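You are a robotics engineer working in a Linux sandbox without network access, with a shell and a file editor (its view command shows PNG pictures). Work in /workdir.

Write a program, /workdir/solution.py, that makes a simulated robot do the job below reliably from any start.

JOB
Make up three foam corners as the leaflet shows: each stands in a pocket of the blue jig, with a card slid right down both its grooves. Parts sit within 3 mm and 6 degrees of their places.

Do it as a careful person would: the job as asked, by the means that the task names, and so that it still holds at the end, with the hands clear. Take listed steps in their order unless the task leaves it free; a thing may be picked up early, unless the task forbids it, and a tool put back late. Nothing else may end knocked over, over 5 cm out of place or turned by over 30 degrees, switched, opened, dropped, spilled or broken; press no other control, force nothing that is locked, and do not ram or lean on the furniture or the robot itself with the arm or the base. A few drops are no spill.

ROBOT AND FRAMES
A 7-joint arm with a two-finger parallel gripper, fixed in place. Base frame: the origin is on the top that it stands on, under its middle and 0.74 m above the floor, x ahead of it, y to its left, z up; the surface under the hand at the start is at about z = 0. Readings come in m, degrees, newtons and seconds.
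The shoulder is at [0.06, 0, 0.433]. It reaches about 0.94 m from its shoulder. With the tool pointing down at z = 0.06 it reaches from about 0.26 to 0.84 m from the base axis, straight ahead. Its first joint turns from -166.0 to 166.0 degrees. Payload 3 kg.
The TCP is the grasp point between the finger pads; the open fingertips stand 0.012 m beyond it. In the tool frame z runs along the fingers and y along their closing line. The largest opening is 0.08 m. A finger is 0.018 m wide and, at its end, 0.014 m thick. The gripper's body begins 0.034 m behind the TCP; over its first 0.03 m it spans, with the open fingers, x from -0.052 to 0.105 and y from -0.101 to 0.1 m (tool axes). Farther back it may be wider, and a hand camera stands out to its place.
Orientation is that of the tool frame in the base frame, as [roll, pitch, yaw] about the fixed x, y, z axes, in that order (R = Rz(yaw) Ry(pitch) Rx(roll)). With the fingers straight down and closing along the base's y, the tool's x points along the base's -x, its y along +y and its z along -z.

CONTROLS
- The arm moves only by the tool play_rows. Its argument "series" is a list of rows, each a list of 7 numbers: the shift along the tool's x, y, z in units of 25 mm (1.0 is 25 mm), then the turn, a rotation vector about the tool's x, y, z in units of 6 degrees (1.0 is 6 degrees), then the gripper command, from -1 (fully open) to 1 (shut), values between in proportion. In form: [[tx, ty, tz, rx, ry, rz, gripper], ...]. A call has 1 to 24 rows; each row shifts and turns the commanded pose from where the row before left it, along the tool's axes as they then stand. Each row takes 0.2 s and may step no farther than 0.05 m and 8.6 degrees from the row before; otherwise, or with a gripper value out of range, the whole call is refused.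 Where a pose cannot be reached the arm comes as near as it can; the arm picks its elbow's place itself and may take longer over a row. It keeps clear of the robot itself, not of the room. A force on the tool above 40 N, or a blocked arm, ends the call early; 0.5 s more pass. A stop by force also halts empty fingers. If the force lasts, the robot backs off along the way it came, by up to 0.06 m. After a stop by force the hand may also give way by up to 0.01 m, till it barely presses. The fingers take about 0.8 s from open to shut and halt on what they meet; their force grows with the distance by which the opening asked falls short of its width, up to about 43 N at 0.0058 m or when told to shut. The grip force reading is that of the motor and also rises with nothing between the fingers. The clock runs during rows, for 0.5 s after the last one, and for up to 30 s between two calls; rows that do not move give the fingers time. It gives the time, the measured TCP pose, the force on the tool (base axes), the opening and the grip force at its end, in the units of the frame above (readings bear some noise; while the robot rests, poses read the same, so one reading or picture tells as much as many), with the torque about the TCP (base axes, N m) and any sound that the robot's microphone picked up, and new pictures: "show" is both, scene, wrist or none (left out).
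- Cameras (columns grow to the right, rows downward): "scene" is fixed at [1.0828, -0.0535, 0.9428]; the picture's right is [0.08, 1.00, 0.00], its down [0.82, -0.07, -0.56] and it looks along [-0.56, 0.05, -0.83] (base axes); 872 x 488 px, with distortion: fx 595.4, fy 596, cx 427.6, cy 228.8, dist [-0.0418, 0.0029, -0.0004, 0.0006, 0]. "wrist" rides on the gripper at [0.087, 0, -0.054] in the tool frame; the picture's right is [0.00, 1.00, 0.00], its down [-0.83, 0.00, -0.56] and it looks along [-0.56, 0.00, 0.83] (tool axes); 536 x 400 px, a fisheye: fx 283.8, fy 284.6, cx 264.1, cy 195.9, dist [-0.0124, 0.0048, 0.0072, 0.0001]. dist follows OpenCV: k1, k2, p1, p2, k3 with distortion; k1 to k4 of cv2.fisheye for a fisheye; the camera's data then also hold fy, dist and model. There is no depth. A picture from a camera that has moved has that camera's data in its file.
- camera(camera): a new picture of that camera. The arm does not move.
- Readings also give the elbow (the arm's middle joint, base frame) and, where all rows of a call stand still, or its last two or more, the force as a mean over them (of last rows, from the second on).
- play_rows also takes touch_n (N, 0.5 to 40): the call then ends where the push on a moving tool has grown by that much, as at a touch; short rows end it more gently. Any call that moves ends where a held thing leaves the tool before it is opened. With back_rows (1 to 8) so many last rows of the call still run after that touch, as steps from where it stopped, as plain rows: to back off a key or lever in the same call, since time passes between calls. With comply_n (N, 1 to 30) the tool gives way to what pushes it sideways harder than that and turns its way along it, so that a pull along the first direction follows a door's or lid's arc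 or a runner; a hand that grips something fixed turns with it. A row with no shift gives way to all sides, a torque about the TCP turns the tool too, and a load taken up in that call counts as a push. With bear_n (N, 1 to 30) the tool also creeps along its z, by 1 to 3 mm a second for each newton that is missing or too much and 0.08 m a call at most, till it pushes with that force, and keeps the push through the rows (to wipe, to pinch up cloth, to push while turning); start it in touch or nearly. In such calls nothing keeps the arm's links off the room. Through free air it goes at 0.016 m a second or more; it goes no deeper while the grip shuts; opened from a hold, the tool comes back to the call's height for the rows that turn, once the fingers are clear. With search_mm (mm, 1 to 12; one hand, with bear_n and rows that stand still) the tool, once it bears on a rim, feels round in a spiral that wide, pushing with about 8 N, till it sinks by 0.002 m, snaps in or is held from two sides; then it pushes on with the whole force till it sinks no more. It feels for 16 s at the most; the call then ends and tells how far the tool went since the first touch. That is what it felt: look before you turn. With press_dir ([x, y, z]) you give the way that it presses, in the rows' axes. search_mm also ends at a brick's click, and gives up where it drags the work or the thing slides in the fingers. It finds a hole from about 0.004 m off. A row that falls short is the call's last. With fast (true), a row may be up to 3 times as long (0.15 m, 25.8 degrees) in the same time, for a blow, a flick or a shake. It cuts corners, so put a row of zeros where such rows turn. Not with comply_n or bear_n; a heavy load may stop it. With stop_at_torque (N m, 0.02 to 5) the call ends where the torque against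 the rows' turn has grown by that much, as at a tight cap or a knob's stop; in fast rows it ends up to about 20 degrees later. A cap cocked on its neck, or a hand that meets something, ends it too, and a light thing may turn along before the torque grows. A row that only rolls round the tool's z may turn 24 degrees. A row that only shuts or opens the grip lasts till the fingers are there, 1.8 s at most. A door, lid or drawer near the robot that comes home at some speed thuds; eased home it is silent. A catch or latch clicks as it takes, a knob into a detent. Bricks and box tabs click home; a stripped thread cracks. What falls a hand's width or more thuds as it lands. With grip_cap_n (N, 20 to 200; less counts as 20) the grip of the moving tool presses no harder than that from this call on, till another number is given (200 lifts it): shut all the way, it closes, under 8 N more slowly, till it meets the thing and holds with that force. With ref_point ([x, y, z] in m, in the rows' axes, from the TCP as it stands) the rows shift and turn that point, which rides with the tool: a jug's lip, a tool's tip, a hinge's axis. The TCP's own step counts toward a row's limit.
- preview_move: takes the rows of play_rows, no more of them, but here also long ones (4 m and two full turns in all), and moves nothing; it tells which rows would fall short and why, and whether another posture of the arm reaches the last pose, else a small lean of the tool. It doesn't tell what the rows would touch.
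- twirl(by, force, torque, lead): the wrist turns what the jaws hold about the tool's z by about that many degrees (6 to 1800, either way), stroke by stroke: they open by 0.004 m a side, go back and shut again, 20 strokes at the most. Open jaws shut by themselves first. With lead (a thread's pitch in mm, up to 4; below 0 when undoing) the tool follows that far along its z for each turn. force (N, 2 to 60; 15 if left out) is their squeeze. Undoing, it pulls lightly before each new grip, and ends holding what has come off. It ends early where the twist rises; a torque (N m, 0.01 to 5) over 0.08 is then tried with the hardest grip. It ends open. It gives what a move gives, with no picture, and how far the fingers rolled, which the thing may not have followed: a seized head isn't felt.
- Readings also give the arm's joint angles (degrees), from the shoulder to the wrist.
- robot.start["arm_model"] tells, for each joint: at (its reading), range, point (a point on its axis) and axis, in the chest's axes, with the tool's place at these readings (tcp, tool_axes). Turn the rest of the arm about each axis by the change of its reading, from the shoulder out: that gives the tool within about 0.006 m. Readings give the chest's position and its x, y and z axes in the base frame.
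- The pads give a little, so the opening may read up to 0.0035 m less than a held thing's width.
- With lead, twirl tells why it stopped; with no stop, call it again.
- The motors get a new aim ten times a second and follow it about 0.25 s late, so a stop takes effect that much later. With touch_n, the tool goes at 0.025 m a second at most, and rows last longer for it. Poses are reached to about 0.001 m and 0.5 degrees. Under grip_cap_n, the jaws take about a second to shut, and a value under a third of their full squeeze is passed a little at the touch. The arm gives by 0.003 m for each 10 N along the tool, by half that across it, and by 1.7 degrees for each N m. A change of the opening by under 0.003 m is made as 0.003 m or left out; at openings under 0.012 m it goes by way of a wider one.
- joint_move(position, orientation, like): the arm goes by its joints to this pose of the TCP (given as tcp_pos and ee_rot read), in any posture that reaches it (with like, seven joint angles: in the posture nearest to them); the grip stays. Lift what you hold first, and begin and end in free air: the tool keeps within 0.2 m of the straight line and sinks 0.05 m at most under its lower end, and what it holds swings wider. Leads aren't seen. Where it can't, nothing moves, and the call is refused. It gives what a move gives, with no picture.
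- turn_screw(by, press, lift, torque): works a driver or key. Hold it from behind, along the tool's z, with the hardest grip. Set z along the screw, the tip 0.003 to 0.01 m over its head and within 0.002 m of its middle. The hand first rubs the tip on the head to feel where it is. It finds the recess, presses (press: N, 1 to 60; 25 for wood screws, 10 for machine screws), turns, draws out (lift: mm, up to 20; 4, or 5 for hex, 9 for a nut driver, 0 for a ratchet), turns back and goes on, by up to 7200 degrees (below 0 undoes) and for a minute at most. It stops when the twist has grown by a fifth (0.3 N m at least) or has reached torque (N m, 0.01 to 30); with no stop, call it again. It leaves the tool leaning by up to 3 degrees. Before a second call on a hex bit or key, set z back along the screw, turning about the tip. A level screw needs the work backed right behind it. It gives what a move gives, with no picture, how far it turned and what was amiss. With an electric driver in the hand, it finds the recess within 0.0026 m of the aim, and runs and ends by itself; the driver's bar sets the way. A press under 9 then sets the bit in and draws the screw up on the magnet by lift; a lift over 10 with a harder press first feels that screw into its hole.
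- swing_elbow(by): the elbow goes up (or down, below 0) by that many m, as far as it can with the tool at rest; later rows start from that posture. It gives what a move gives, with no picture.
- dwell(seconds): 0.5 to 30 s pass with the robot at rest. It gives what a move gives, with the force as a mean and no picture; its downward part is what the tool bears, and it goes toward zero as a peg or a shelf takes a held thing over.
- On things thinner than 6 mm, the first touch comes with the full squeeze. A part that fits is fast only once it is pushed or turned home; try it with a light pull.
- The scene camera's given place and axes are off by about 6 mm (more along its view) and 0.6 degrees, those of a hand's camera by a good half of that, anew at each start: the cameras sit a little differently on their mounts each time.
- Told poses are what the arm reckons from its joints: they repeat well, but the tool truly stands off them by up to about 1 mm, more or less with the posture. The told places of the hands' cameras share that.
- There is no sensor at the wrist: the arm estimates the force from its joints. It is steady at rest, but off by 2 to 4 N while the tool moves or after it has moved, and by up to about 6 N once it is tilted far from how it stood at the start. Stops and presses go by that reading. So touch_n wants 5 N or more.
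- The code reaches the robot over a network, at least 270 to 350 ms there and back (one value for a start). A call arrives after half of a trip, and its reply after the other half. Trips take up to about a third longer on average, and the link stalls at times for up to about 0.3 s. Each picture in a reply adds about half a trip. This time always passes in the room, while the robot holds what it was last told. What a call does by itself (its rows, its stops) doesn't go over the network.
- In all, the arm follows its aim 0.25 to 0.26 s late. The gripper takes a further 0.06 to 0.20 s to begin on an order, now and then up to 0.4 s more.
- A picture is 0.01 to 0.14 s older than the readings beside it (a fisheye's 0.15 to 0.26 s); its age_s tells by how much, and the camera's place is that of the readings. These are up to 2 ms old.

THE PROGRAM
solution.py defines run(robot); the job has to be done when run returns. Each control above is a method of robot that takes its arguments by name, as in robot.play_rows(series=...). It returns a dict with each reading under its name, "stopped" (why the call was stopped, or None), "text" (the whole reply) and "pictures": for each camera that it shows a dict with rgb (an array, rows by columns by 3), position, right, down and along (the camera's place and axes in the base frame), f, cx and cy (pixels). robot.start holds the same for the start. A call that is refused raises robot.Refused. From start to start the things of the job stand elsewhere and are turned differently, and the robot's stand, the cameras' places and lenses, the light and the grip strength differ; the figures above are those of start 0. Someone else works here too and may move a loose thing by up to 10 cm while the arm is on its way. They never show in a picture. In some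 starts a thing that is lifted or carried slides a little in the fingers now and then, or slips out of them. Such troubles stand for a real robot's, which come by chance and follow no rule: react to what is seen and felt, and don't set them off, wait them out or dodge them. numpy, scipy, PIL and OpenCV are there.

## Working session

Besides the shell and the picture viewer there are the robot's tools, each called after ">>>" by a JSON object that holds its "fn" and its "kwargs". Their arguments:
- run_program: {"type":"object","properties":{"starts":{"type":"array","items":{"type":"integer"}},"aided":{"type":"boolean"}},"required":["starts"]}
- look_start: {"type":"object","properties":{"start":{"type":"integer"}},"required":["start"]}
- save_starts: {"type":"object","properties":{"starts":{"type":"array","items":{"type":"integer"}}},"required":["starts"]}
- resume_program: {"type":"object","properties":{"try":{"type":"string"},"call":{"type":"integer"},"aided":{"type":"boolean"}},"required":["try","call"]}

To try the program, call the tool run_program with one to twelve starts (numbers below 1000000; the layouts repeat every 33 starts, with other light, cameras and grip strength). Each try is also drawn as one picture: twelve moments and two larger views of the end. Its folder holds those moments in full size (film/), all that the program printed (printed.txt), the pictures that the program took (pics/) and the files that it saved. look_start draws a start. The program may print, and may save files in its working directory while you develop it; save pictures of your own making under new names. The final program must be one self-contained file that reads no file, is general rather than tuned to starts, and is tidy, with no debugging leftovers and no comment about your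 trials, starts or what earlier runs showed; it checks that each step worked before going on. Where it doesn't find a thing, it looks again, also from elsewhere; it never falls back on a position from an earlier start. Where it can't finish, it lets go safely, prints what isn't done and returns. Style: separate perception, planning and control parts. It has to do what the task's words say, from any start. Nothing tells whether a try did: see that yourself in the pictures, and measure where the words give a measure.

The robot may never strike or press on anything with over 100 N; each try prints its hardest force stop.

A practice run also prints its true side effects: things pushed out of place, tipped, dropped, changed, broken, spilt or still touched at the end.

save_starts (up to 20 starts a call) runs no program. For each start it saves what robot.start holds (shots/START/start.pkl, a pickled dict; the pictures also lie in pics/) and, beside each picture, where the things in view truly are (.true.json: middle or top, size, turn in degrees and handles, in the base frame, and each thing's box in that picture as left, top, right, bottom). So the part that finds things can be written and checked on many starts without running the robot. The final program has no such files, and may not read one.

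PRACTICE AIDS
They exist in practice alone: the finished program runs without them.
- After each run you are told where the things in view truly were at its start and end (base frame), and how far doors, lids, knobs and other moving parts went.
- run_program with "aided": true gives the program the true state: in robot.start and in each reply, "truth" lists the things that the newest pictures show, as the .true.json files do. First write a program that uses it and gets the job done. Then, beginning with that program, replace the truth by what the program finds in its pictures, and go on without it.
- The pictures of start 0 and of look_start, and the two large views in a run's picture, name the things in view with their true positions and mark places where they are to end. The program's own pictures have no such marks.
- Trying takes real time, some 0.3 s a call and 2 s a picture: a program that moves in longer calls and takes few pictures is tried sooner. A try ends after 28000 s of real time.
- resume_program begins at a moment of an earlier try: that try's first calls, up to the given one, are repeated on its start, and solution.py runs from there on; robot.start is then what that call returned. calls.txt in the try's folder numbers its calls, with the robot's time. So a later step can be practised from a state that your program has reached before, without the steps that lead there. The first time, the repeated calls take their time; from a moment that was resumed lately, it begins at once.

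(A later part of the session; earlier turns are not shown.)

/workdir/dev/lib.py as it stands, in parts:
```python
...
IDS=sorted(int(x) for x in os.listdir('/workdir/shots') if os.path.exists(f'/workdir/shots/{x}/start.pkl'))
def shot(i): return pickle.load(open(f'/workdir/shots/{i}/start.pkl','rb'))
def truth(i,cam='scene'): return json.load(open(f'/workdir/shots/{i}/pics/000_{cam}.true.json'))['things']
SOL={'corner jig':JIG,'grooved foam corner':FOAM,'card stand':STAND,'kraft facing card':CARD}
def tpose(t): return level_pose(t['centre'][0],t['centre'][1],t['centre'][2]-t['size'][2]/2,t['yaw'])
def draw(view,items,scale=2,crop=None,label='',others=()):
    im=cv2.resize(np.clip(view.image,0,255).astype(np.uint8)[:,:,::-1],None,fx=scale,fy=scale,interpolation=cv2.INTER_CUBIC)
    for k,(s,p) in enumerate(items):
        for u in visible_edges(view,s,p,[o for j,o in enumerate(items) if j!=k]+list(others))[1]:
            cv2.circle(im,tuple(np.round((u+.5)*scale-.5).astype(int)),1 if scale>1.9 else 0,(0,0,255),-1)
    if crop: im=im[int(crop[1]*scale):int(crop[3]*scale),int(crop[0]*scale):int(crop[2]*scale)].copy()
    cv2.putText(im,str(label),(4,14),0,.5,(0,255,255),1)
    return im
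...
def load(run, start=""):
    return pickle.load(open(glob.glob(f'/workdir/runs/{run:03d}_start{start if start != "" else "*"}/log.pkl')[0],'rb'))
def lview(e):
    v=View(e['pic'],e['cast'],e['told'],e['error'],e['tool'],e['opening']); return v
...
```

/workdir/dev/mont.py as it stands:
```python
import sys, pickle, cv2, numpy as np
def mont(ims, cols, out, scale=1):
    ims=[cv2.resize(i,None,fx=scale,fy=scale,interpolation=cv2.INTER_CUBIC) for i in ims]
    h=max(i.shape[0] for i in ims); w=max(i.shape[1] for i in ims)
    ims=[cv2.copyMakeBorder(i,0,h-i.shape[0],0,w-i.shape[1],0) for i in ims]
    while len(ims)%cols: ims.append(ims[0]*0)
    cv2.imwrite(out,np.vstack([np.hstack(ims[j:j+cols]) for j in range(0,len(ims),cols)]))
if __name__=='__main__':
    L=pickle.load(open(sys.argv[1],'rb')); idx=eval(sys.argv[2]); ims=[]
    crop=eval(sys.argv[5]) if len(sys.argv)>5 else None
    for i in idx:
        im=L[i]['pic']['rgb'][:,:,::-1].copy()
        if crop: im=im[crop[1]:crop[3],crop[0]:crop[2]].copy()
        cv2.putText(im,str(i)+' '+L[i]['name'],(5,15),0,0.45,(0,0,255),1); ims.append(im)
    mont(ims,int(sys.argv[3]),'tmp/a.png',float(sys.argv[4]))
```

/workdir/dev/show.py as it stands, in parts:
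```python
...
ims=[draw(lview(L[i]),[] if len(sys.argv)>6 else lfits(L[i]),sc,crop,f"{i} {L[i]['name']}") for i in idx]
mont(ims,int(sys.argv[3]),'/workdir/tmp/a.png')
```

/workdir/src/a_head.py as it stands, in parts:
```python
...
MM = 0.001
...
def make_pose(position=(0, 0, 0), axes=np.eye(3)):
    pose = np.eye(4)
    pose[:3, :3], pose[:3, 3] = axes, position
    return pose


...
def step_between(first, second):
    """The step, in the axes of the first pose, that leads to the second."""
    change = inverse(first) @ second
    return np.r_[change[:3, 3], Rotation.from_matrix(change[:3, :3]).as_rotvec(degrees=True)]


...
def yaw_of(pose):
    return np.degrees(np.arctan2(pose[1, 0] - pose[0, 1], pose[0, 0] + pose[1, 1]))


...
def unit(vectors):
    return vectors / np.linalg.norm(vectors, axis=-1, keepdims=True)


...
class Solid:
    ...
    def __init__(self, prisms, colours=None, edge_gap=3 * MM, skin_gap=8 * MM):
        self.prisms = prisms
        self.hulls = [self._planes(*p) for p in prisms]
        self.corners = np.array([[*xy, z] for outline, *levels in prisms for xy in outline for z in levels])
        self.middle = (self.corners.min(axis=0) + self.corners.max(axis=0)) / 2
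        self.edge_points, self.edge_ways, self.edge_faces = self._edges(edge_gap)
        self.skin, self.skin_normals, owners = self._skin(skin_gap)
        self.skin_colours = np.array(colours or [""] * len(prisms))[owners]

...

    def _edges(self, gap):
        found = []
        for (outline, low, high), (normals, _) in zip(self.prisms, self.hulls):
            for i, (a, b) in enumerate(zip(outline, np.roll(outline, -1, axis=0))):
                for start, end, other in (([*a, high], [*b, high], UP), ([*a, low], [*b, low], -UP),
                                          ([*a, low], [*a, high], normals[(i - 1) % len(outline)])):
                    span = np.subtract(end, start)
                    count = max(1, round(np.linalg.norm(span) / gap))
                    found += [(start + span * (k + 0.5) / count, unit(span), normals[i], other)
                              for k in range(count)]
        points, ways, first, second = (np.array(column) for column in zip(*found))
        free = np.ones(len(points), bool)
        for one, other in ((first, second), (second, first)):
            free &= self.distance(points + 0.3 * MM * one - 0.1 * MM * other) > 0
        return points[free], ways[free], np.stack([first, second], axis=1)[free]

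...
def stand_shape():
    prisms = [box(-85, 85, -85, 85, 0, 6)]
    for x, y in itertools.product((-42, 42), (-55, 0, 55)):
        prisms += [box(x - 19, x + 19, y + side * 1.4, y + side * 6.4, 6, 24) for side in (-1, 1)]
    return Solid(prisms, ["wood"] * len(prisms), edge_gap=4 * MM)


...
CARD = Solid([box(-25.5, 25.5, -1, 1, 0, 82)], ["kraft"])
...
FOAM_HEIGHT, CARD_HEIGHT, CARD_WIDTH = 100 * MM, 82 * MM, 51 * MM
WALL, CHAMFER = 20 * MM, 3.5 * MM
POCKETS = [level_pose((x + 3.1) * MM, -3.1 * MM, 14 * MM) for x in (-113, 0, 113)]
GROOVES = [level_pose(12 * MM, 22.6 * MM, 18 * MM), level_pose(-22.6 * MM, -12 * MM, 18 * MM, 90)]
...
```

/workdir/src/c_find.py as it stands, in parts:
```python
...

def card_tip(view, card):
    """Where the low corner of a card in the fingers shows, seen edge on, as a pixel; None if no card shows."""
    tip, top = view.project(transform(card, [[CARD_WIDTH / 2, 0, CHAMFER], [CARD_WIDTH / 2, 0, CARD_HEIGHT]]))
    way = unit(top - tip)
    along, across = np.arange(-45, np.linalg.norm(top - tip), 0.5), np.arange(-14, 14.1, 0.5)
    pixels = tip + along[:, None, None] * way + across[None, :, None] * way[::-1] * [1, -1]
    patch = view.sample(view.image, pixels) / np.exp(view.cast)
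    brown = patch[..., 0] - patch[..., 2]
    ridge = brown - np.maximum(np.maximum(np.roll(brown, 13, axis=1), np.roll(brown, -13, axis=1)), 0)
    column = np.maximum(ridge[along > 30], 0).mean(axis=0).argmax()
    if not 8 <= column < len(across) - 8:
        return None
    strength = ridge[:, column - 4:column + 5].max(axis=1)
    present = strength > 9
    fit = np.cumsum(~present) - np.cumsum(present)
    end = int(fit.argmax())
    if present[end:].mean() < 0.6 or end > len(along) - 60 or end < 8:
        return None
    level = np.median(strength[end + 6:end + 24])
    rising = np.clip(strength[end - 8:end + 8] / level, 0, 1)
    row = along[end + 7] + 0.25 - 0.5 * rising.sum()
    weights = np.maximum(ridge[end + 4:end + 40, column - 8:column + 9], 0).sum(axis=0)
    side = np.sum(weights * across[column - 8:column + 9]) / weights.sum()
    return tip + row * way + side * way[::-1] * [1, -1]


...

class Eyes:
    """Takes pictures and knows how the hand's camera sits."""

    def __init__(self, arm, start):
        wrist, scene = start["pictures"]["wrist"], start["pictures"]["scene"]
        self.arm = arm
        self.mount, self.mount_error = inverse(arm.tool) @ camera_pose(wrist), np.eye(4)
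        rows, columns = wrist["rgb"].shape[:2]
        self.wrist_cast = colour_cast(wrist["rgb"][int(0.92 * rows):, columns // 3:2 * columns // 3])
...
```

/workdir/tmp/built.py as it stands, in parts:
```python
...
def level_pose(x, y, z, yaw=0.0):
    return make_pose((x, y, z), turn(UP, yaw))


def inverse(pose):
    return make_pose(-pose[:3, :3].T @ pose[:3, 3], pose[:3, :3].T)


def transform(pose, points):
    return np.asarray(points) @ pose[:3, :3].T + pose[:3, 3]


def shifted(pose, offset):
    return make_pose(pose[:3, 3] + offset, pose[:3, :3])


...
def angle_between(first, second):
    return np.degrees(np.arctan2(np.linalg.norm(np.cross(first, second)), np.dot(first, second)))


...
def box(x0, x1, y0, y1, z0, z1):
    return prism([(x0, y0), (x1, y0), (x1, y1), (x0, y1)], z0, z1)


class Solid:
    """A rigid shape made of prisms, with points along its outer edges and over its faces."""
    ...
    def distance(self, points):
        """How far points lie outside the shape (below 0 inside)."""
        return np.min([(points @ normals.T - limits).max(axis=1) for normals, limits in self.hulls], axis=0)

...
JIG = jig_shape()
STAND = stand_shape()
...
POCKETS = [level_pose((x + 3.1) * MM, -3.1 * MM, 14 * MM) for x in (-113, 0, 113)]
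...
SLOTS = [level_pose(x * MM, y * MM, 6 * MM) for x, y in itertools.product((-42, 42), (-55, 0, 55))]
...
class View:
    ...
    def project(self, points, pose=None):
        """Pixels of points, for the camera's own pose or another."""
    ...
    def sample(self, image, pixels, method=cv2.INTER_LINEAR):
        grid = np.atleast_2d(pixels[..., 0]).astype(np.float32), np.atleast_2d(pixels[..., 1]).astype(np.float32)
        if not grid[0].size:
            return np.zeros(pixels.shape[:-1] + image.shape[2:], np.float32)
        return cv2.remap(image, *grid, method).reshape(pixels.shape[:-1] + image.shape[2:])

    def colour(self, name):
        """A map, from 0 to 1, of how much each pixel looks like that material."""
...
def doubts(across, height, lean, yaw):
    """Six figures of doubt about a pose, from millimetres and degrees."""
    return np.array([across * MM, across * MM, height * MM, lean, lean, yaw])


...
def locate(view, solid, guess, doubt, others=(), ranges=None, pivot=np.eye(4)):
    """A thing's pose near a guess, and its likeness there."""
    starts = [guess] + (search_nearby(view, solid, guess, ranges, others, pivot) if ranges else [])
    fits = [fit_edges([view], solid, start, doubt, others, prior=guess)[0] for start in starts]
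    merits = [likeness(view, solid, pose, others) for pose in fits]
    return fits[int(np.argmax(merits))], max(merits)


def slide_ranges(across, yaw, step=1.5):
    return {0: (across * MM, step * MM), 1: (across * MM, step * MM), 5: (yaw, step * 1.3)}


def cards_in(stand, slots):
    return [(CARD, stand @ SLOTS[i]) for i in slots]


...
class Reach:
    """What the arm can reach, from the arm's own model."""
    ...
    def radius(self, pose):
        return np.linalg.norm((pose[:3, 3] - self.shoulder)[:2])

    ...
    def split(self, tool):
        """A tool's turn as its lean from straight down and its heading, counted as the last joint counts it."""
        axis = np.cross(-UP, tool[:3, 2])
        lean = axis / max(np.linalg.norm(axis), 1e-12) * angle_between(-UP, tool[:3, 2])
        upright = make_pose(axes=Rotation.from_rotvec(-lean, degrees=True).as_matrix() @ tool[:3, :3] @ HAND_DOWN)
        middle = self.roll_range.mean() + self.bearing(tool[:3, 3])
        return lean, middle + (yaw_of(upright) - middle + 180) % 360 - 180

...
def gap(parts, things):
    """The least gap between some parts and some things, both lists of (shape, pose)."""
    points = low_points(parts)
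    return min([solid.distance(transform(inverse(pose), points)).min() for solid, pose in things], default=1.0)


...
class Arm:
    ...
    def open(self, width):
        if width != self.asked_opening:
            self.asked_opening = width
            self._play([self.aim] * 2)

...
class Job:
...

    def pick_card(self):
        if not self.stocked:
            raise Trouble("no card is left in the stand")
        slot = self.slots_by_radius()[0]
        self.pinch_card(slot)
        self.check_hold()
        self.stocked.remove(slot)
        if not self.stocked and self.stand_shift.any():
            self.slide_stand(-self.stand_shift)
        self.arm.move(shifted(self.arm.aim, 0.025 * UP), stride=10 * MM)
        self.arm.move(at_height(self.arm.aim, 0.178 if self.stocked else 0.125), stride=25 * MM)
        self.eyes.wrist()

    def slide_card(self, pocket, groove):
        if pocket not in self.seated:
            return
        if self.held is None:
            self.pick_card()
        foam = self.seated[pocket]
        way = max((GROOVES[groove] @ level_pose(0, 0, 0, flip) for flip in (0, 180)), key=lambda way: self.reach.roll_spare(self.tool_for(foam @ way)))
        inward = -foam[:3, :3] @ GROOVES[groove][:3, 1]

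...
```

```bash
cd /workdir && python3 - <<'EOF'
exec(open('/workdir/dev/lib.py').read())
for i in IDS:
    T=truth(i)
    lf=[t for t in T if 'leaflet' in t['name']]
    jg=[t for t in T if 'jig' in t['name']][0]
    if not lf: print(i,'no leaflet'); continue
    lf=lf[0]
    sz=np.array(lf['size'])*1e3
    S=Solid([box(-sz[0]/2,sz[0]/2,-sz[1]/2,sz[1]/2,0,sz[2])],edge_gap=.05,skin_gap=.1); P=tpose(lf)
    J=tpose(jg)
    d=lambda p: S.distance(transform(inverse(P),np.array([[p[0],p[1],.1]])))[0]*1e3
    pk=[d((J@p)[:3,3]) for p in POCKETS]
    fo=[d(t['centre']) for t in T if 'foam' in t['name']]
    ca=[d(t['centre']) for t in T if 'kraft' in t['name']]
    print(i,lf['centre'],lf['yaw'],lf['size'],'jig',jg['centre'][:2],jg['yaw'],'pockets %.0f foam %.0f card %.0f'%(min(pk),min(fo),min(ca or [999])))
EOF
```

```text
0 [0.289, -0.316, 0.133] 141.0 [0.42, 0.193, 0.265] jig [0.474, -0.057] 8.0 pockets 139 foam 122 card 182
1 no leaflet
2 [0.464, -0.008, 0.133] 177.0 [0.42, 0.193, 0.265] jig [0.421, 0.312] 93.0 pockets 112 foam 147 card 130
4 [0.399, 0.006, 0.133] -180.0 [0.42, 0.193, 0.265] jig [0.402, 0.306] -105.0 pockets 92 foam 128 card 132
5 [0.489, 0.034, 0.133] -173.0 [0.42, 0.193, 0.265] jig [0.464, 0.358] 157.0 pockets 176 foam 115 card 185
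6 [0.436, -0.037, 0.133] -174.0 [0.42, 0.193, 0.265] jig [0.413, 0.301] -106.0 pockets 136 foam 151 card 207
7 no leaflet
8 [0.317, -0.32, 0.133] 127.0 [0.42, 0.193, 0.265] jig [0.549, -0.054] -134.0 pockets 134 foam 213 card 140
9 [0.397, 0.002, 0.133] 175.0 [0.42, 0.193, 0.265] jig [0.387, 0.333] 92.0 pockets 124 foam 198 card 153
10 [0.401, 0.062, 0.133] -179.0 [0.42, 0.193, 0.265] jig [0.417, 0.36] -65.0 pockets 94 foam 114 card 134
11 [0.528, 0.023, 0.133] 169.0 [0.42, 0.193, 0.265] jig [0.447, 0.365] 73.0 pockets 114 foam 200 card 163
12 [0.457, 0.009, 0.133] -175.0 [0.42, 0.193, 0.265] jig [0.427, 0.342] 104.0 pockets 130 foam 182 card 198
13 no leaflet
14 [0.426, 0.001, 0.133] -166.0 [0.42, 0.193, 0.265] jig [0.429, 0.357] 140.0 pockets 161 foam 109 card 241
15 no leaflet
16 no leaflet
17 no leaflet
18 no leaflet
19 [0.514, 0.034, 0.133] -178.0 [0.42, 0.193, 0.265] jig [0.498, 0.361] 50.0 pockets 147 foam 139 card 163
20 no leaflet
21 [0.482, 0.023, 0.133] 175.0 [0.42, 0.193, 0.265] jig [0.423, 0.37] -101.0 pockets 129 foam 183 card 136
22 [0.539, 0.038, 0.133] -177.0 [0.42, 0.193, 0.265] jig [0.433, 0.37] 77.0 pockets 134 foam 176 card 166
23 [0.472, 0.05, 0.133] 172.0 [0.42, 0.193, 0.265] jig [0.504, 0.369] -61.0 pockets 129 foam 163 card 101
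24 [0.443, 0.037, 0.133] -172.0 [0.42, 0.193, 0.265] jig [0.404, 0.305] 10.0 pockets 167 foam 108 card 187
25 [0.453, -0.031, 0.133] -176.0 [0.42, 0.193, 0.265] jig [0.454, 0.294] 73.0 pockets 124 foam 141 card 184
26 [0.418, 0.017, 0.133] -175.0 [0.42, 0.193, 0.265] jig [0.415, 0.337] -180.0 pockets 216 foam 141 card 194
27 [0.402, -0.048, 0.133] -177.0 [0.42, 0.193, 0.265] jig [0.407, 0.32] -155.0 pockets 230 foam 188 card 197
28 no leaflet
29 [0.396, 0.035, 0.133] 172.0 [0.42, 0.193, 0.265] jig [0.418, 0.313] -159.0 pockets 128 foam 183 card 118
30 [0.429, 0.026, 0.133] -178.0 [0.42, 0.193, 0.265] jig [0.365, 0.337] -180.0 pockets 216 foam 152 card 171
31 no leaflet
32 no leaflet
36 [0.502, 0.033, 0.133] 173.0 [0.42, 0.193, 0.265] jig [0.459, 0.359] -62.0 pockets 125 foam 172 card 123
```

```bash
cd /workdir && python3 - <<'EOF'
exec(open('/workdir/dev/lib.py').read())
ims=[]
for run,st in ((13,4),(13,13)):
    L=load(run,st)
    for i,e in enumerate(L):
        if e['name'] in('pick_card','slide_card') and e['cam']=='wrist' and 0.0004<e['opening']<0.003:
            v=lview(e); raw=np.asarray(e['pic']['rgb'])[:,:,::-1]
            c=int(v.project(v.tool[:3,3][None])[0,0])
            im=cv2.resize(raw[120:390,c-22:c+22],None,fx=3.6,fy=3.6,interpolation=cv2.INTER_CUBIC)
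            cv2.putText(im,f'{st}:{i}',(2,14),0,.5,(0,255,255),1); ims.append(im)
mont(ims[:10],10,'tmp/a.png')
EOF
```

```text
(no output)
```

View /workdir/tmp/a.png

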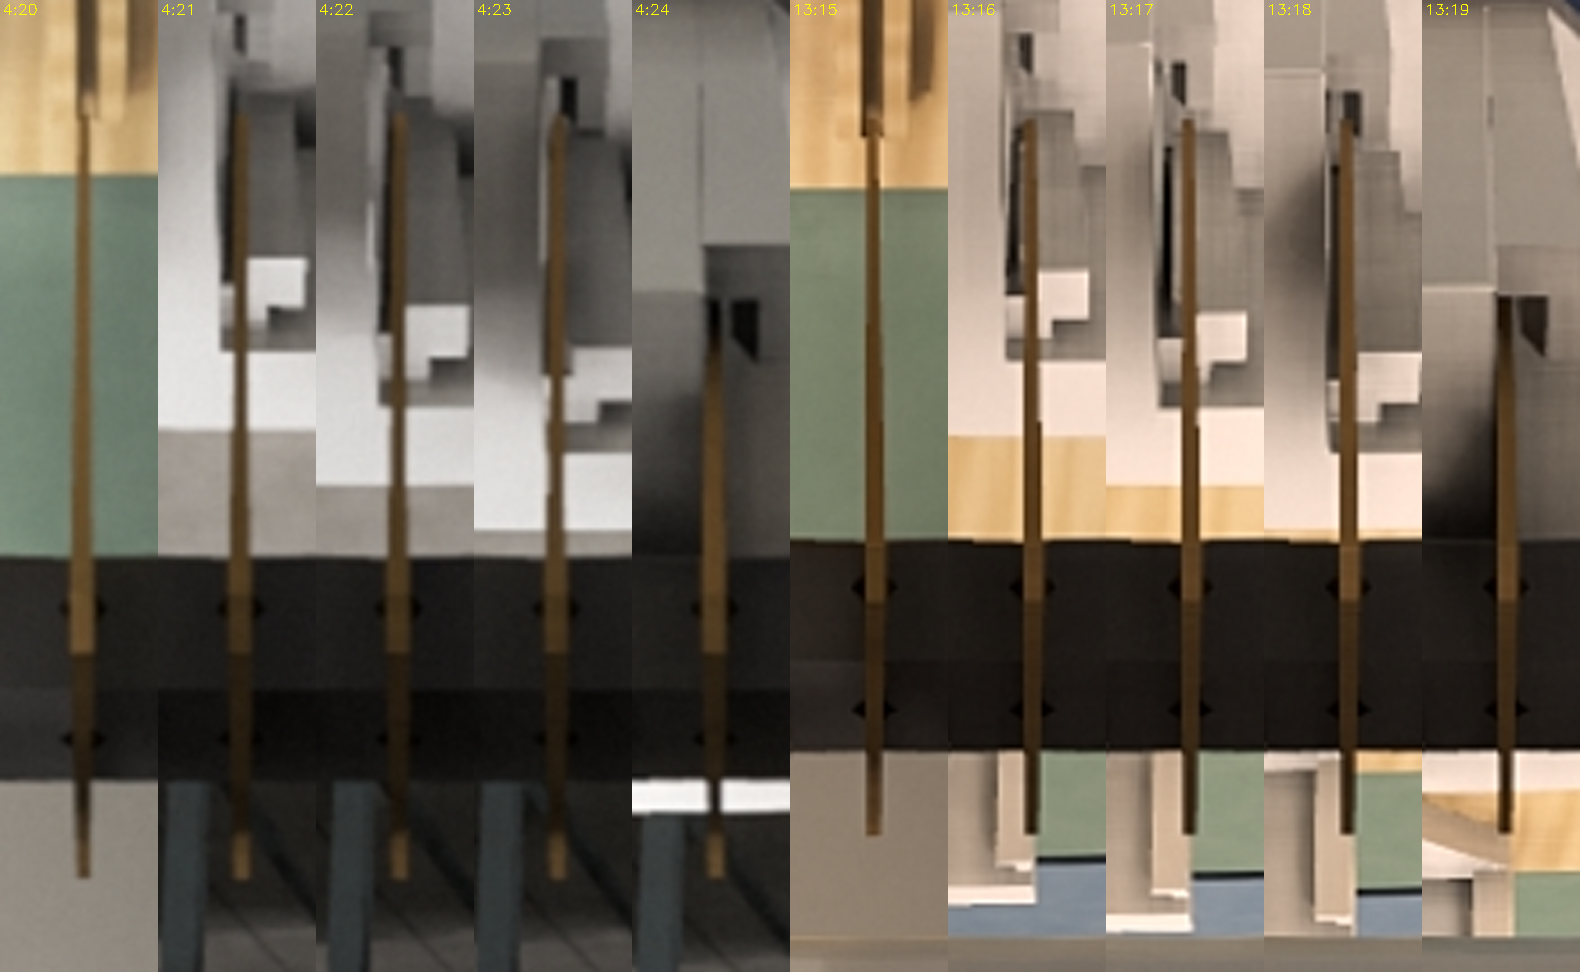

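```bash
cd /workdir && cat dev/tplan.py; python3 - <<'EOF'
exec(open('/workdir/dev/lib.py').read())
for i in IDS:
    T=truth(i); s=shot(i); R=Reach(s)
    jg=[t for t in T if 'jig' in t['name']][0]; J=tpose(jg)
    cards=np.array([t['centre'] for t in T if 'kraft' in t['name']]); cy=[t['yaw'] for t in T if 'kraft' in t['name']]
    st=[t for t in T if 'stand' in t['name']]
    if st: S=tpose(st[0])
    elif len(cards)==6: S=level_pose(*cards.mean(0)[:2],0,cy[0])
    else: print(i,'no stand',len(cards)); continue
    away=S[:3,1]*np.sign(S[:3,1]@(S[:3,3]-R.shoulder))
    rs=sorted(R.radius(S@x) for x in SLOTS)
    g=[gap([(STAND,shifted(S,d*away))],[(JIG,J)])*1e3 for d in (0,.05,.1,.135)]
    ang=angle_between(away,(S[:3,3]-R.shoulder)*[1,1,0])
    print(i,'sh',R.shoulder,'pockets r',np.round([R.radius(J@p) for p in POCKETS],2),'slots r',np.round(rs[::5],2),'ang %.0f'%ang,'gap',np.round(g), 'cam',np.round(s['pictures']['scene']['position'],1))
EOF
```

```text
exec(open('dev/lib.py').read())
import time
for i in IDS:
    d=shot(i); R=Reach(d); T=truth(i); jig=[tpose(t) for t in T if t['name']=='corner jig'][0]
    F=sorted([tpose(t) for t in T if t['name']=='grooved foam corner'],key=R.radius); s=f'{i:2d}'; t0=time.time()
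    for k,f in enumerate(F):
        things=[(FOAM,p) for p in F[k+1:]]+[(JIG,jig)]
        g=plan_grasp(R,f,jig@POCKETS[k],things)
        if not g: s+=' | NONE'; continue
        c=g[0].choice; s+=' | w%d s%2d u%d p%3d k%3d %s sp%.0f'%(c[0],c[1],c[2]*1e3,c[3],c[4],'D' if g[1] else 'R',R.spare(f@g[0].tool)*1e3)
        if not g[1]:
            p=plan_resting_place(R,f,g[0].held,F+[jig],things); s+=' rest'+('NONE' if p is None else '%.0f'%(apart(p,f)[0]*1e3))
    print(s,'%.1fs'%(time.time()-t0))
print(vars(R))
0 sh [0.06 0.   0.43] pockets r [0.31 0.42 0.53] slots r [0.19 0.32] ang 19 gap [17. 47. 77. 98.] cam [ 1.1 -0.1  0.9]
1 sh [ 0.06 -0.    0.43] pockets r [0.47 0.44 0.44] slots r [0.23 0.35] ang 3 gap [84. 58. 58. 58.] cam [1.  0.5 0.9]
2 sh [ 0.06 -0.    0.43] pockets r [0.42 0.48 0.56] slots r [0.23 0.36] ang 13 gap [147. 145. 142. 141.] cam [1.1 0.7 0.8]
4 sh [0.06 0.   0.43] pockets r [0.55 0.45 0.37] slots r [0.23 0.35] ang 3 gap [124. 123. 144. 145.] cam [-0.1  0.6  0.9]
5 sh [0.06 0.   0.43] pockets r [0.6  0.54 0.5 ] slots r [0.29 0.42] ang 19 gap [17. 17. 17. 26.] cam [1.  0.7 0.9]
6 sh [0.06 0.   0.43] pockets r [0.56 0.46 0.37] slots r [0.25 0.36] ang 4 gap [104. 110. 117. 117.] cam [-0.1  0.8  0.7]
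7 sh [ 0.06 -0.    0.43] pockets r [0.62 0.53 0.45] slots r [0.29 0.42] ang 18 gap [32. 32. 32. 32.] cam [1.1 1.2 0.9]
8 sh [0.06 0.   0.43] pockets r [0.56 0.49 0.43] slots r [0.26 0.4 ] ang 30 gap [79. 80. 85. 85.] cam [ 1.6 -0.3  0.8]
9 sh [ 0.06 -0.    0.43] pockets r [0.4  0.47 0.56] slots r [0.28 0.41] ang 11 gap [114. 112. 110. 109.] cam [1.5 0.8 0.8]
10 sh [0.06 0.   0.43] pockets r [0.55 0.5  0.48] slots r [0.28 0.4 ] ang 9 gap [131. 131. 116. 111.] cam [1.2 1.2 0.8]
11 sh [0.06 0.   0.43] pockets r [0.44 0.54 0.64] slots r [0.31 0.43] ang 2 gap [113. 111. 109. 108.] cam [0.1 0.9 0.8]
12 sh [ 0.06 -0.    0.43] pockets r [0.46 0.51 0.57] slots r [0.29 0.42] ang 19 gap [83. 71. 59. 56.] cam [-0.1  0.7  0.8]
13 sh [0.06 0.   0.43] pockets r [0.52 0.42 0.32] slots r [0.15 0.28] ang 23 gap [32. 32. 32. 32.] cam [ 1.4 -0.   1.1]
14 sh [ 0.06 -0.    0.43] pockets r [0.54 0.52 0.52] slots r [0.28 0.41] ang 11 gap [34. 35. 35. 35.] cam [0.9 0.9 0.9]
15 sh [ 0.06 -0.    0.43] pockets r [0.54 0.5  0.49] slots r [0.29 0.42] ang 19 gap [41. 15. 15. 15.] cam [1.5 0.8 0.9]
16 sh [0.06 0.   0.43] pockets r [0.52 0.56 0.63] slots r [0.29 0.42] ang 19 gap [157. 146. 140. 134.] cam [1.4 0.9 0.8]
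17 sh [0.06 0.   0.43] pockets r [0.62 0.53 0.45] slots r [0.29 0.42] ang 19 gap [32. 32. 32. 32.] cam [1.1 0.6 0.8]
18 sh [0.06 0.   0.43] pockets r [0.44 0.45 0.48] slots r [0.15 0.28] ang 23 gap [78. 51. 51. 51.] cam [ 1.2 -0.1  0.8]
19 sh [0.06 0.   0.43] pockets r [0.46 0.57 0.68] slots r [0.29 0.42] ang 19 gap [ 58.  84. 116. 139.] cam [-0.1  0.6  0.9]
20 sh [0.06 0.   0.43] pockets r [0.54 0.5  0.48] slots r [0.24 0.38] ang 22 gap [11. 10. 10. 10.] cam [1.  0.8 0.7]
21 sh [0.06 0.   0.43] pockets r [0.61 0.51 0.42] slots r [0.28 0.41] ang 11 gap [106. 112. 122. 121.] cam [1.1 0.7 0.8]
22 sh [0.06 0.   0.43] pockets r [0.44 0.53 0.63] slots r [0.29 0.42] ang 19 gap [ 82.  93. 105. 112.] cam [-0.2  0.6  0.8]
23 sh [0.06 0.   0.43] pockets r [0.6  0.57 0.56] slots r [0.31 0.43] ang 4 gap [115.  83.  48.  48.] cam [-0.3  1.1  0.8]
24 sh [0.06 0.   0.43] pockets r [0.37 0.46 0.56] slots r [0.28 0.41] ang 11 gap [12. 12. 20. 54.] cam [1.3 0.9 1.1]
25 sh [0.06 0.   0.43] pockets r [0.41 0.5  0.59] slots r [0.24 0.38] ang 22 gap [ 99. 113. 128. 138.] cam [-0.1  0.8  0.7]
26 sh [0.06 0.   0.43] pockets r [0.58 0.49 0.42] slots r [0.29 0.41] ang 11 gap [32. 32. 32. 32.] cam [1.2 0.9 0.7]
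27 sh [ 0.06 -0.    0.43] pockets r [0.58 0.47 0.36] slots r [0.23 0.36] ang 13 gap [13. 12. 12. 38.] cam [-0.6  0.7  0.8]
28 sh [0.06 0.   0.43] pockets r [0.62 0.53 0.45] slots r [0.29 0.42] ang 19 gap [32. 32. 32. 32.] cam [0.9 0.7 0.9]
29 sh [0.06 0.   0.43] pockets r [0.58 0.47 0.37] slots r [0.28 0.41] ang 11 gap [17. 18. 48. 80.] cam [1.  0.8 0.8]
30 sh [ 0.06 -0.    0.43] pockets r [0.54 0.45 0.39] slots r [0.27 0.39] ang 13 gap [24. 34. 44. 52.] cam [-0.4  0.5  0.6]
31 sh [0.06 0.   0.43] pockets r [0.53 0.45 0.37] slots r [0.23 0.36] ang 13 gap [84. 87. 88. 91.] cam [-0.6  0.7  0.9]
32 sh [ 0.06 -0.    0.43] pockets r [0.34 0.45 0.55] slots r [0.28 0.4 ] ang 3 gap [ 80.  96. 113. 124.] cam [0.9 0.8 0.9]
36 sh [ 0.06 -0.    0.43] pockets r [0.57 0.53 0.52] slots r [0.29 0.43] ang 24 gap [84. 64. 54. 53.] cam [1.4 0.6 1. ]
```

```bash
cd /workdir && python3 - <<'EOF'
import re
p='src/c_find.py'; s=open(p).read()
a=s.index('def card_tip'); b=s.index('class Eyes')
new='''def strip_along(view, start, end, before):
    """The picture, free of its tint, on a strip from before one point to another: half a pixel a sample."""
    first, last = view.project(np.array([start, end]))
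    way = unit(last - first)
    along, across = np.arange(-before, np.linalg.norm(last - first), 0.5), np.arange(-14, 14.1, 0.5)
    pixels = first + along[:, None, None] * way + across[None, :, None] * way[::-1] * [1, -1]
    return view.sample(view.image, pixels) / np.exp(view.cast), pixels


def line_start(ridge, pixels, least):
    """The pixel where a thin line begins that runs on to the strip's end; None if there is no such line."""
    column = np.maximum(ridge[len(ridge) // 2:], 0).mean(axis=0).argmax()
    if not 8 <= column < ridge.shape[1] - 8:
        return None
    strength = ridge[:, column - 4:column + 5].max(axis=1)
    present = strength > least
    row = int((np.cumsum(~present) - np.cumsum(present)).argmax())
    if present[row:].mean() < 0.6 or not 8 <= row < len(ridge) - 30:
        return None
    rising = np.clip(strength[row - 8:row + 8] / np.median(strength[row + 6:row + 24]), 0, 1)
    weights = np.maximum(ridge[row + 4:row + 40, column - 8:column + 9], 0).sum(axis=0)
    middle = weights @ pixels[row + 7, column - 8:column + 9] / weights.sum()
    return middle + (0.5 - rising.sum()) * (pixels[1, 0] - pixels[0, 0])


def card_tip(view, card):
    """The pixel of the near low corner of a card in the fingers, which is seen edge on."""
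    strip, pixels = strip_along(view, *transform(card, [CARD_TIP, CARD_SHOULDER]), 45)
    brown = strip[..., 0] - strip[..., 2]
    beside = np.maximum(np.roll(brown, 13, axis=1), np.roll(brown, -13, axis=1))
    return line_start(brown - np.maximum(beside, 0), pixels, 9)


def card_heel(view, card):
    """The pixel of the far top corner of a card in the fingers."""
    strip, pixels = strip_along(view, *transform(card, [CARD_HEEL, CARD_SHOULDER]), 14)
    levels = np.log(strip + 8)
    contrasts = [levels - np.roll(levels, shift, axis=1) for shift in (-11, 11)]
    ridge = np.minimum(*(np.linalg.norm(contrast, axis=2) for contrast in contrasts))
    brown = levels[..., 0] > levels[..., 2] + 0.1
    return line_start(ridge * brown * (np.sum(contrasts[0] * contrasts[1], axis=2) > 0), pixels, 0.2)


def fit_held_card(view, card):
    """A held card's pose, shifted so that its corners lie where the picture shows them; None if it doesn't show."""
    tip, heel = card_tip(view, card), card_heel(view, card)
    if tip is None:
        return None

    def misses(shift):
        shown = view.project(transform(card, np.array([CARD_TIP, CARD_HEEL]) + shift * MM))
        return np.r_[(shown[0] - tip) / 0.4, [] if heel is None else [shown[1, 1] - heel[1]], shift / [3, 3, 5]]

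    return card @ make_pose(least_squares(misses, np.zeros(3)).x * MM)


'''
s=s[:a]+new+s[b:]; open(p,'w').write(s)
p='src/a_head.py'; s=open(p).read()
s=s.replace('''WALL, CHAMFER = 20 * MM, 3.5 * MM
''','''WALL = 20 * MM
CARD_TIP, CARD_SHOULDER, CARD_HEEL = np.array([[25.5, 0, 3.5], [25.5, 0, 82], [-25.5, 0, 82]]) * MM
''')
open(p,'w').write(s)
EOF
cat > dev/tcard.py <<'EOF'
# tcard.py run_start ... : held-card fit against the truth
exec(open('/workdir/dev/lib.py').read())
ims=[]
for arg in sys.argv[1:]:
    run,st=arg.split('_'); L=load(int(run),st)
    for i,e in enumerate(L):
        if e['cam']=='wrist' and 0.0004<e['opening']<0.003:
            v=lview(e)
            cs=[t for t in e['truth'] or [] if 'kraft' in t['name']]
            held=inverse(make_pose((0,0,CARD_HEIGHT-8*MM),np.diag([1.,-1,-1])))
            card=v.tool@held
            tip,heel=card_tip(v,card),card_heel(v,card); out=fit_held_card(v,card)
            s=f'{arg} {i:3d} {e["name"]:12s} tip {tip} heel {heel}'
            if out is not None:
                s+=f' shift {step_between(card,out)[:3]*1e3}'
                if cs:
                    c=transform(out,CARD.middle); t=min(cs,key=lambda t:np.linalg.norm(c-t['centre'])); s+=f' err {(c-t["centre"])@out[:3,:3]*1e3}'
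            print(s)
EOF
python3 dev/tcard.py 13_4 13_13 12_5 11_5 10_1
```

```text
13_4  20 pick_card    tip [261.79 166.96] heel [261.78 363.21] shift [-10.26   0.03  -2.26] err [-10.74  -0.28  -5.36]
13_4  21 slide_card   tip [261.72 151.05] heel [261.83 364.25] shift [0.74 0.01 2.27] err [-0.11 -0.18 -0.43]
13_4  22 slide_card   tip [261.74 150.65] heel [261.73 364.15] shift [ 0.97 -0.    2.31] err [-0.14 -0.37 -0.39]
13_4  23 slide_card   tip [261.75 152.11] heel [261.86 364.07] shift [ 0.02 -0.    1.92] err [-1.23  0.4  -0.98]
13_4  24 slide_card   tip [261.37 213.7 ] heel [261.81 363.56] shift [-49.28   0.51 -14.69] err [-49.93   0.76 -17.59]
13_13  15 pick_card    tip [265.52 171.28] heel [265.76 351.1 ] shift [-13.35  -0.37  -5.96] err [-15.53  -0.53  -7.86]
13_13  16 slide_card   tip [265.04 152.8 ] heel [265.73 350.71] shift [ 0.39 -0.06 -0.29] err [-0.57 -0.54 -2.08]
13_13  17 slide_card   tip [265.31 152.88] heel [265.71 350.78] shift [ 0.36 -0.19 -0.27] err [-0.35 -0.6  -2.37]
13_13  18 slide_card   tip [265.27 152.46] heel [265.71 350.67] shift [ 0.62 -0.17 -0.21] err [-0.22 -0.72 -1.91]
13_13  19 slide_card   tip [265.37 202.63] heel [265.59 350.44] shift [-41.9   -0.43 -17.32] err [-42.85  -0.02 -19.42]
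13_13  22 pick_card    tip [265.96 239.44] heel [265.75 351.92] shift [-80.93  -1.05 -26.97] err [-81.27  -0.79 -28.87]
13_13  23 slide_card   tip [265.13 153.91] heel [265.63 351.18] shift [-0.25 -0.11 -0.34] err [-0.94 -0.32 -1.25]
13_13  24 slide_card   tip [265.31 154.55] heel [265.77 351.81] shift [-0.52 -0.2  -0.16] err [-0.5  -0.56 -1.26]
13_13  25 slide_card   tip [265.21 155.94] heel [265.75 352.32] shift [-1.35 -0.15 -0.27] err [-1.84 -0.48 -1.76]
13_13  26 slide_card   tip [266.07 219.5 ] heel [265.75 352.9 ] shift [-57.9   -0.98 -20.77] err [-57.98  -1.59 -21.97]Traceback (most recent call last):
  File "/workdir/dev/tcard.py", line 5, in <module>
    run,st=arg.split('_'); L=load(int(run),st)
                             ~~~~^^^^^^^^^^^^^
  File "<string>", line 22, in load
IndexError: list index out of range
```

```bash
cd /workdir && python3 - <<'EOF'
exec(open('/workdir/dev/lib.py').read())
ims=[]
for run,st,idx in ((13,4,[25]),(13,13,[20,27])):
    L=load(run,st)
    for i in idx:
        v=lview(L[i]); ims.append(draw(v,[],1.5,(100,50,436,350),i))
        k=(v.colour('kraft')*255).astype(np.uint8); k=cv2.resize(k,None,fx=1.5,fy=1.5)[75:525,150:654]; ims.append(np.dstack([k]*3))
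mont([ims[j] for j in (0,2,4,1,3,5)],3,'tmp/a.png')
EOF
```

```text
(no output)
```

View /workdir/tmp/a.png

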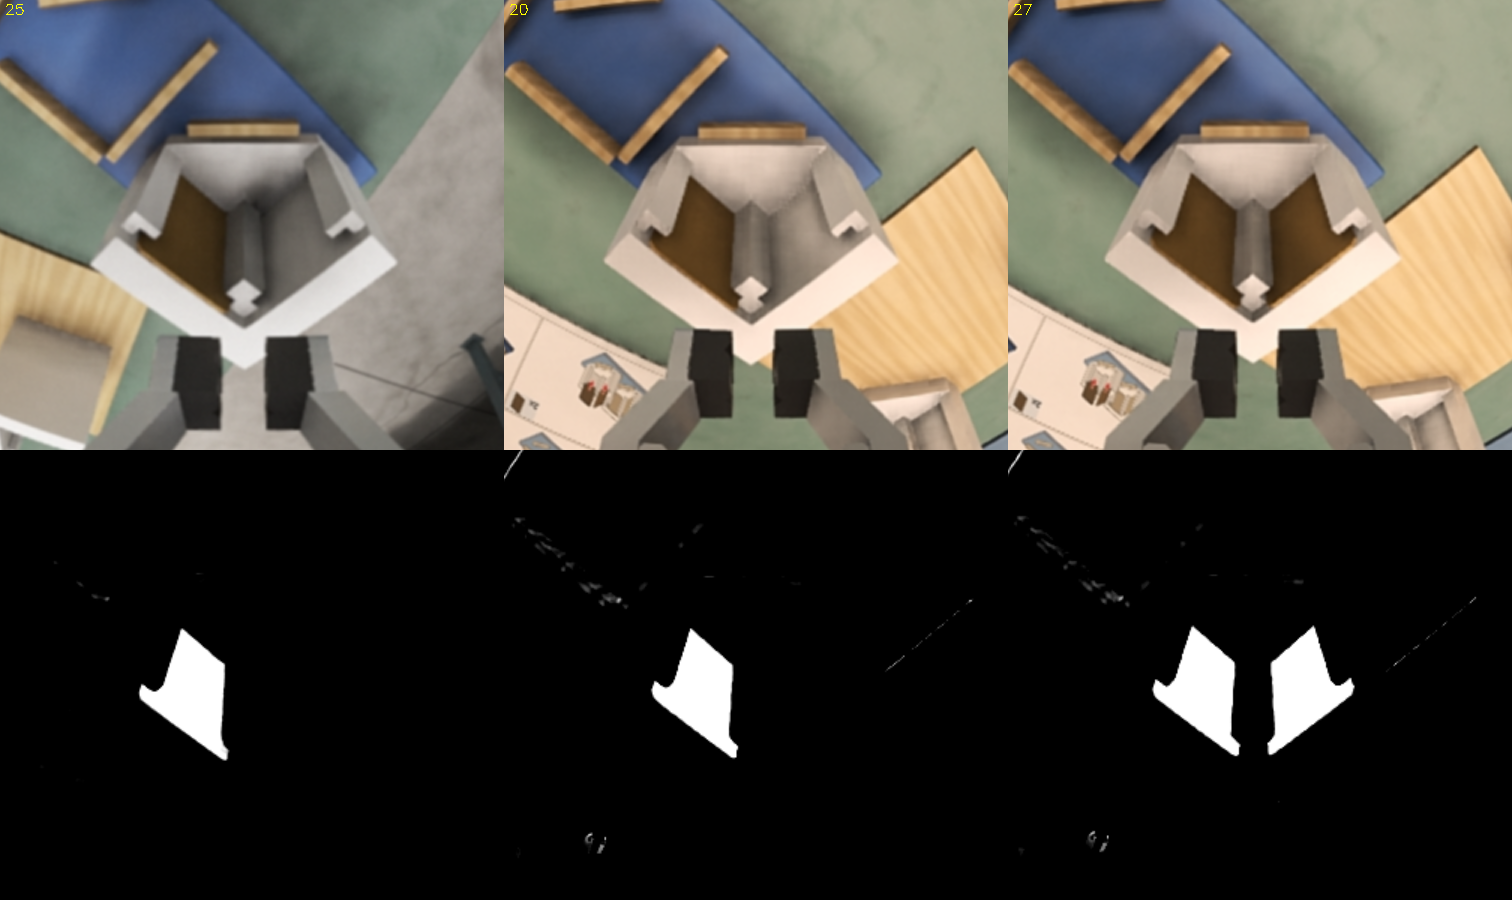

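```bash
cd /workdir && python3 - <<'EOF'
def sub(p, *pairs):
    s=open(p).read()
    for a,b in zip(pairs[::2],pairs[1::2]):
        assert s.count(a)==1,(p,a,s.count(a))
        s=s.replace(a,b)
    open(p,'w').write(s)
open('dev/sub.py','w').write('''def sub(p, *pairs):
    s=open(p).read()
    for a,b in zip(pairs[::2],pairs[1::2]):
        assert s.count(a)==1,(p,a,s.count(a))
        s=s.replace(a,b)
    open(p,'w').write(s)
''')
sub('src/a_head.py',
'''self._edges(edge_gap)''','''self._edges(np.broadcast_to(edge_gap, len(prisms)))''',
'''    def _edges(self, gap):
        found = []
        for (outline, low, high), (normals, _) in zip(self.prisms, self.hulls):''','''    def _edges(self, gaps):
        found = []
        for (outline, low, high), (normals, _), gap in zip(self.prisms, self.hulls, gaps):''',
'''    return Solid(prisms, ["wood"] * len(prisms), edge_gap=4 * MM)''','''    return Solid(prisms, ["wood"] * len(prisms), edge_gap=[3 * MM] + [12 * MM] * (len(prisms) - 1))''')
EOF
cat > dev/t5.py <<'EOF'
exec(open('/workdir/dev/lib.py').read())
for arg in sys.argv[1:]:
    run,st=arg.split('_'); L=load(int(run),st)
    for i,e in enumerate(L):
        fs=[f for f in e['fits'] if f['name']=='card stand']
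        if not fs: continue
        v=lview(e); ts=[t for t in e['truth'] if t['name']=='card stand']
        s=f'{arg} {i} {e["name"]}'
        for f in fs[:3]:
            oth=[(SOL[n],p) for n,p in f['others']] or cards_in(f['pose'],range(6))
            g=level_pose(*f['pose'][:2,3],0,yaw_of(f['pose']))
            p,m=locate(v,STAND,g,doubts(3,.5,.1,2),oth,slide_ranges(6,4))
            s+=' | %.2f->%.2f'%(f['merit'],m)
            if ts: s+=' err %s %.1f'%(np.round((p[:2,3]-ts[0]['centre'][:2])*1e3,1),(yaw_of(p)-ts[0]['yaw']+90)%180-90)
        print(s)
EOF
python3 dev/t5.py 13_4 13_13 | cut -c1-200 | awk 'NR<12 || NR>26'
```

```text
13_4 0 survey | 0.79->0.82 | 0.33->0.60 | 0.28->0.73
13_4 3 survey | 0.74->0.79 err [5.3 0.1] -0.6 | 0.46->0.57 err [-20.5   1. ] -2.0 | 0.35->0.57 err [12.8  0.4] -1.7
13_4 4 survey | 0.77->0.85 err [4.  4.7] -0.2 | 0.45->0.85 err [5.3 4.2] 0.1 | 0.45->0.89 err [4.  3.2] -89.7
13_4 5 look_at | 0.69->0.82 err [-0.4  0.2] -0.2 | 0.54->0.52 err [ -0.3 -59.6] 0.1 | 0.40->0.57 err [-19.6   0.2] -0.2
13_4 6 pinch_card | 0.55->0.66 err [0.2 0.3] -0.1
13_4 19 pinch_card | 0.61->0.69 err [-0.1  0.7] -0.5
13_4 26 pinch_card | 0.57->0.64 err [-0.3  4.1] -0.5
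13_4 30 pinch_card | 0.41->0.56 err [0.2 0.9] -0.6
13_4 31 look_at | 0.69->0.85 err [-0.7  0.5] -0.6 | 0.58->0.56 err [  0.6 -52.9] -0.6 | 0.42->0.58 err [-1.9 49.8] -0.7
13_4 35 pinch_card | 0.52->0.55 err [-0.4  0.6] -0.5
13_4 36 look_at | 0.68->0.85 err [-0.7  0.5] -0.6 | 0.55->0.56 err [  0.6 -52.7] -0.6 | 0.46->0.59 err [-12.8   0.2] -0.6
13_13 5 look_at | 0.68->0.80 err [-0.4  0.1] 0.1 | 0.50->0.53 err [-37.7 -37.2] 0.2 | 0.48->0.80 err [-0.4 -0.1] -89.8
13_13 6 pinch_card | 0.59->0.80 err [-0.3  0.1] 0.1
13_13 14 pinch_card | 0.57->0.72 err [0.5 0.3] -0.3
13_13 21 pinch_card | 0.66->0.78 err [-0.3  0.3] -0.0
```

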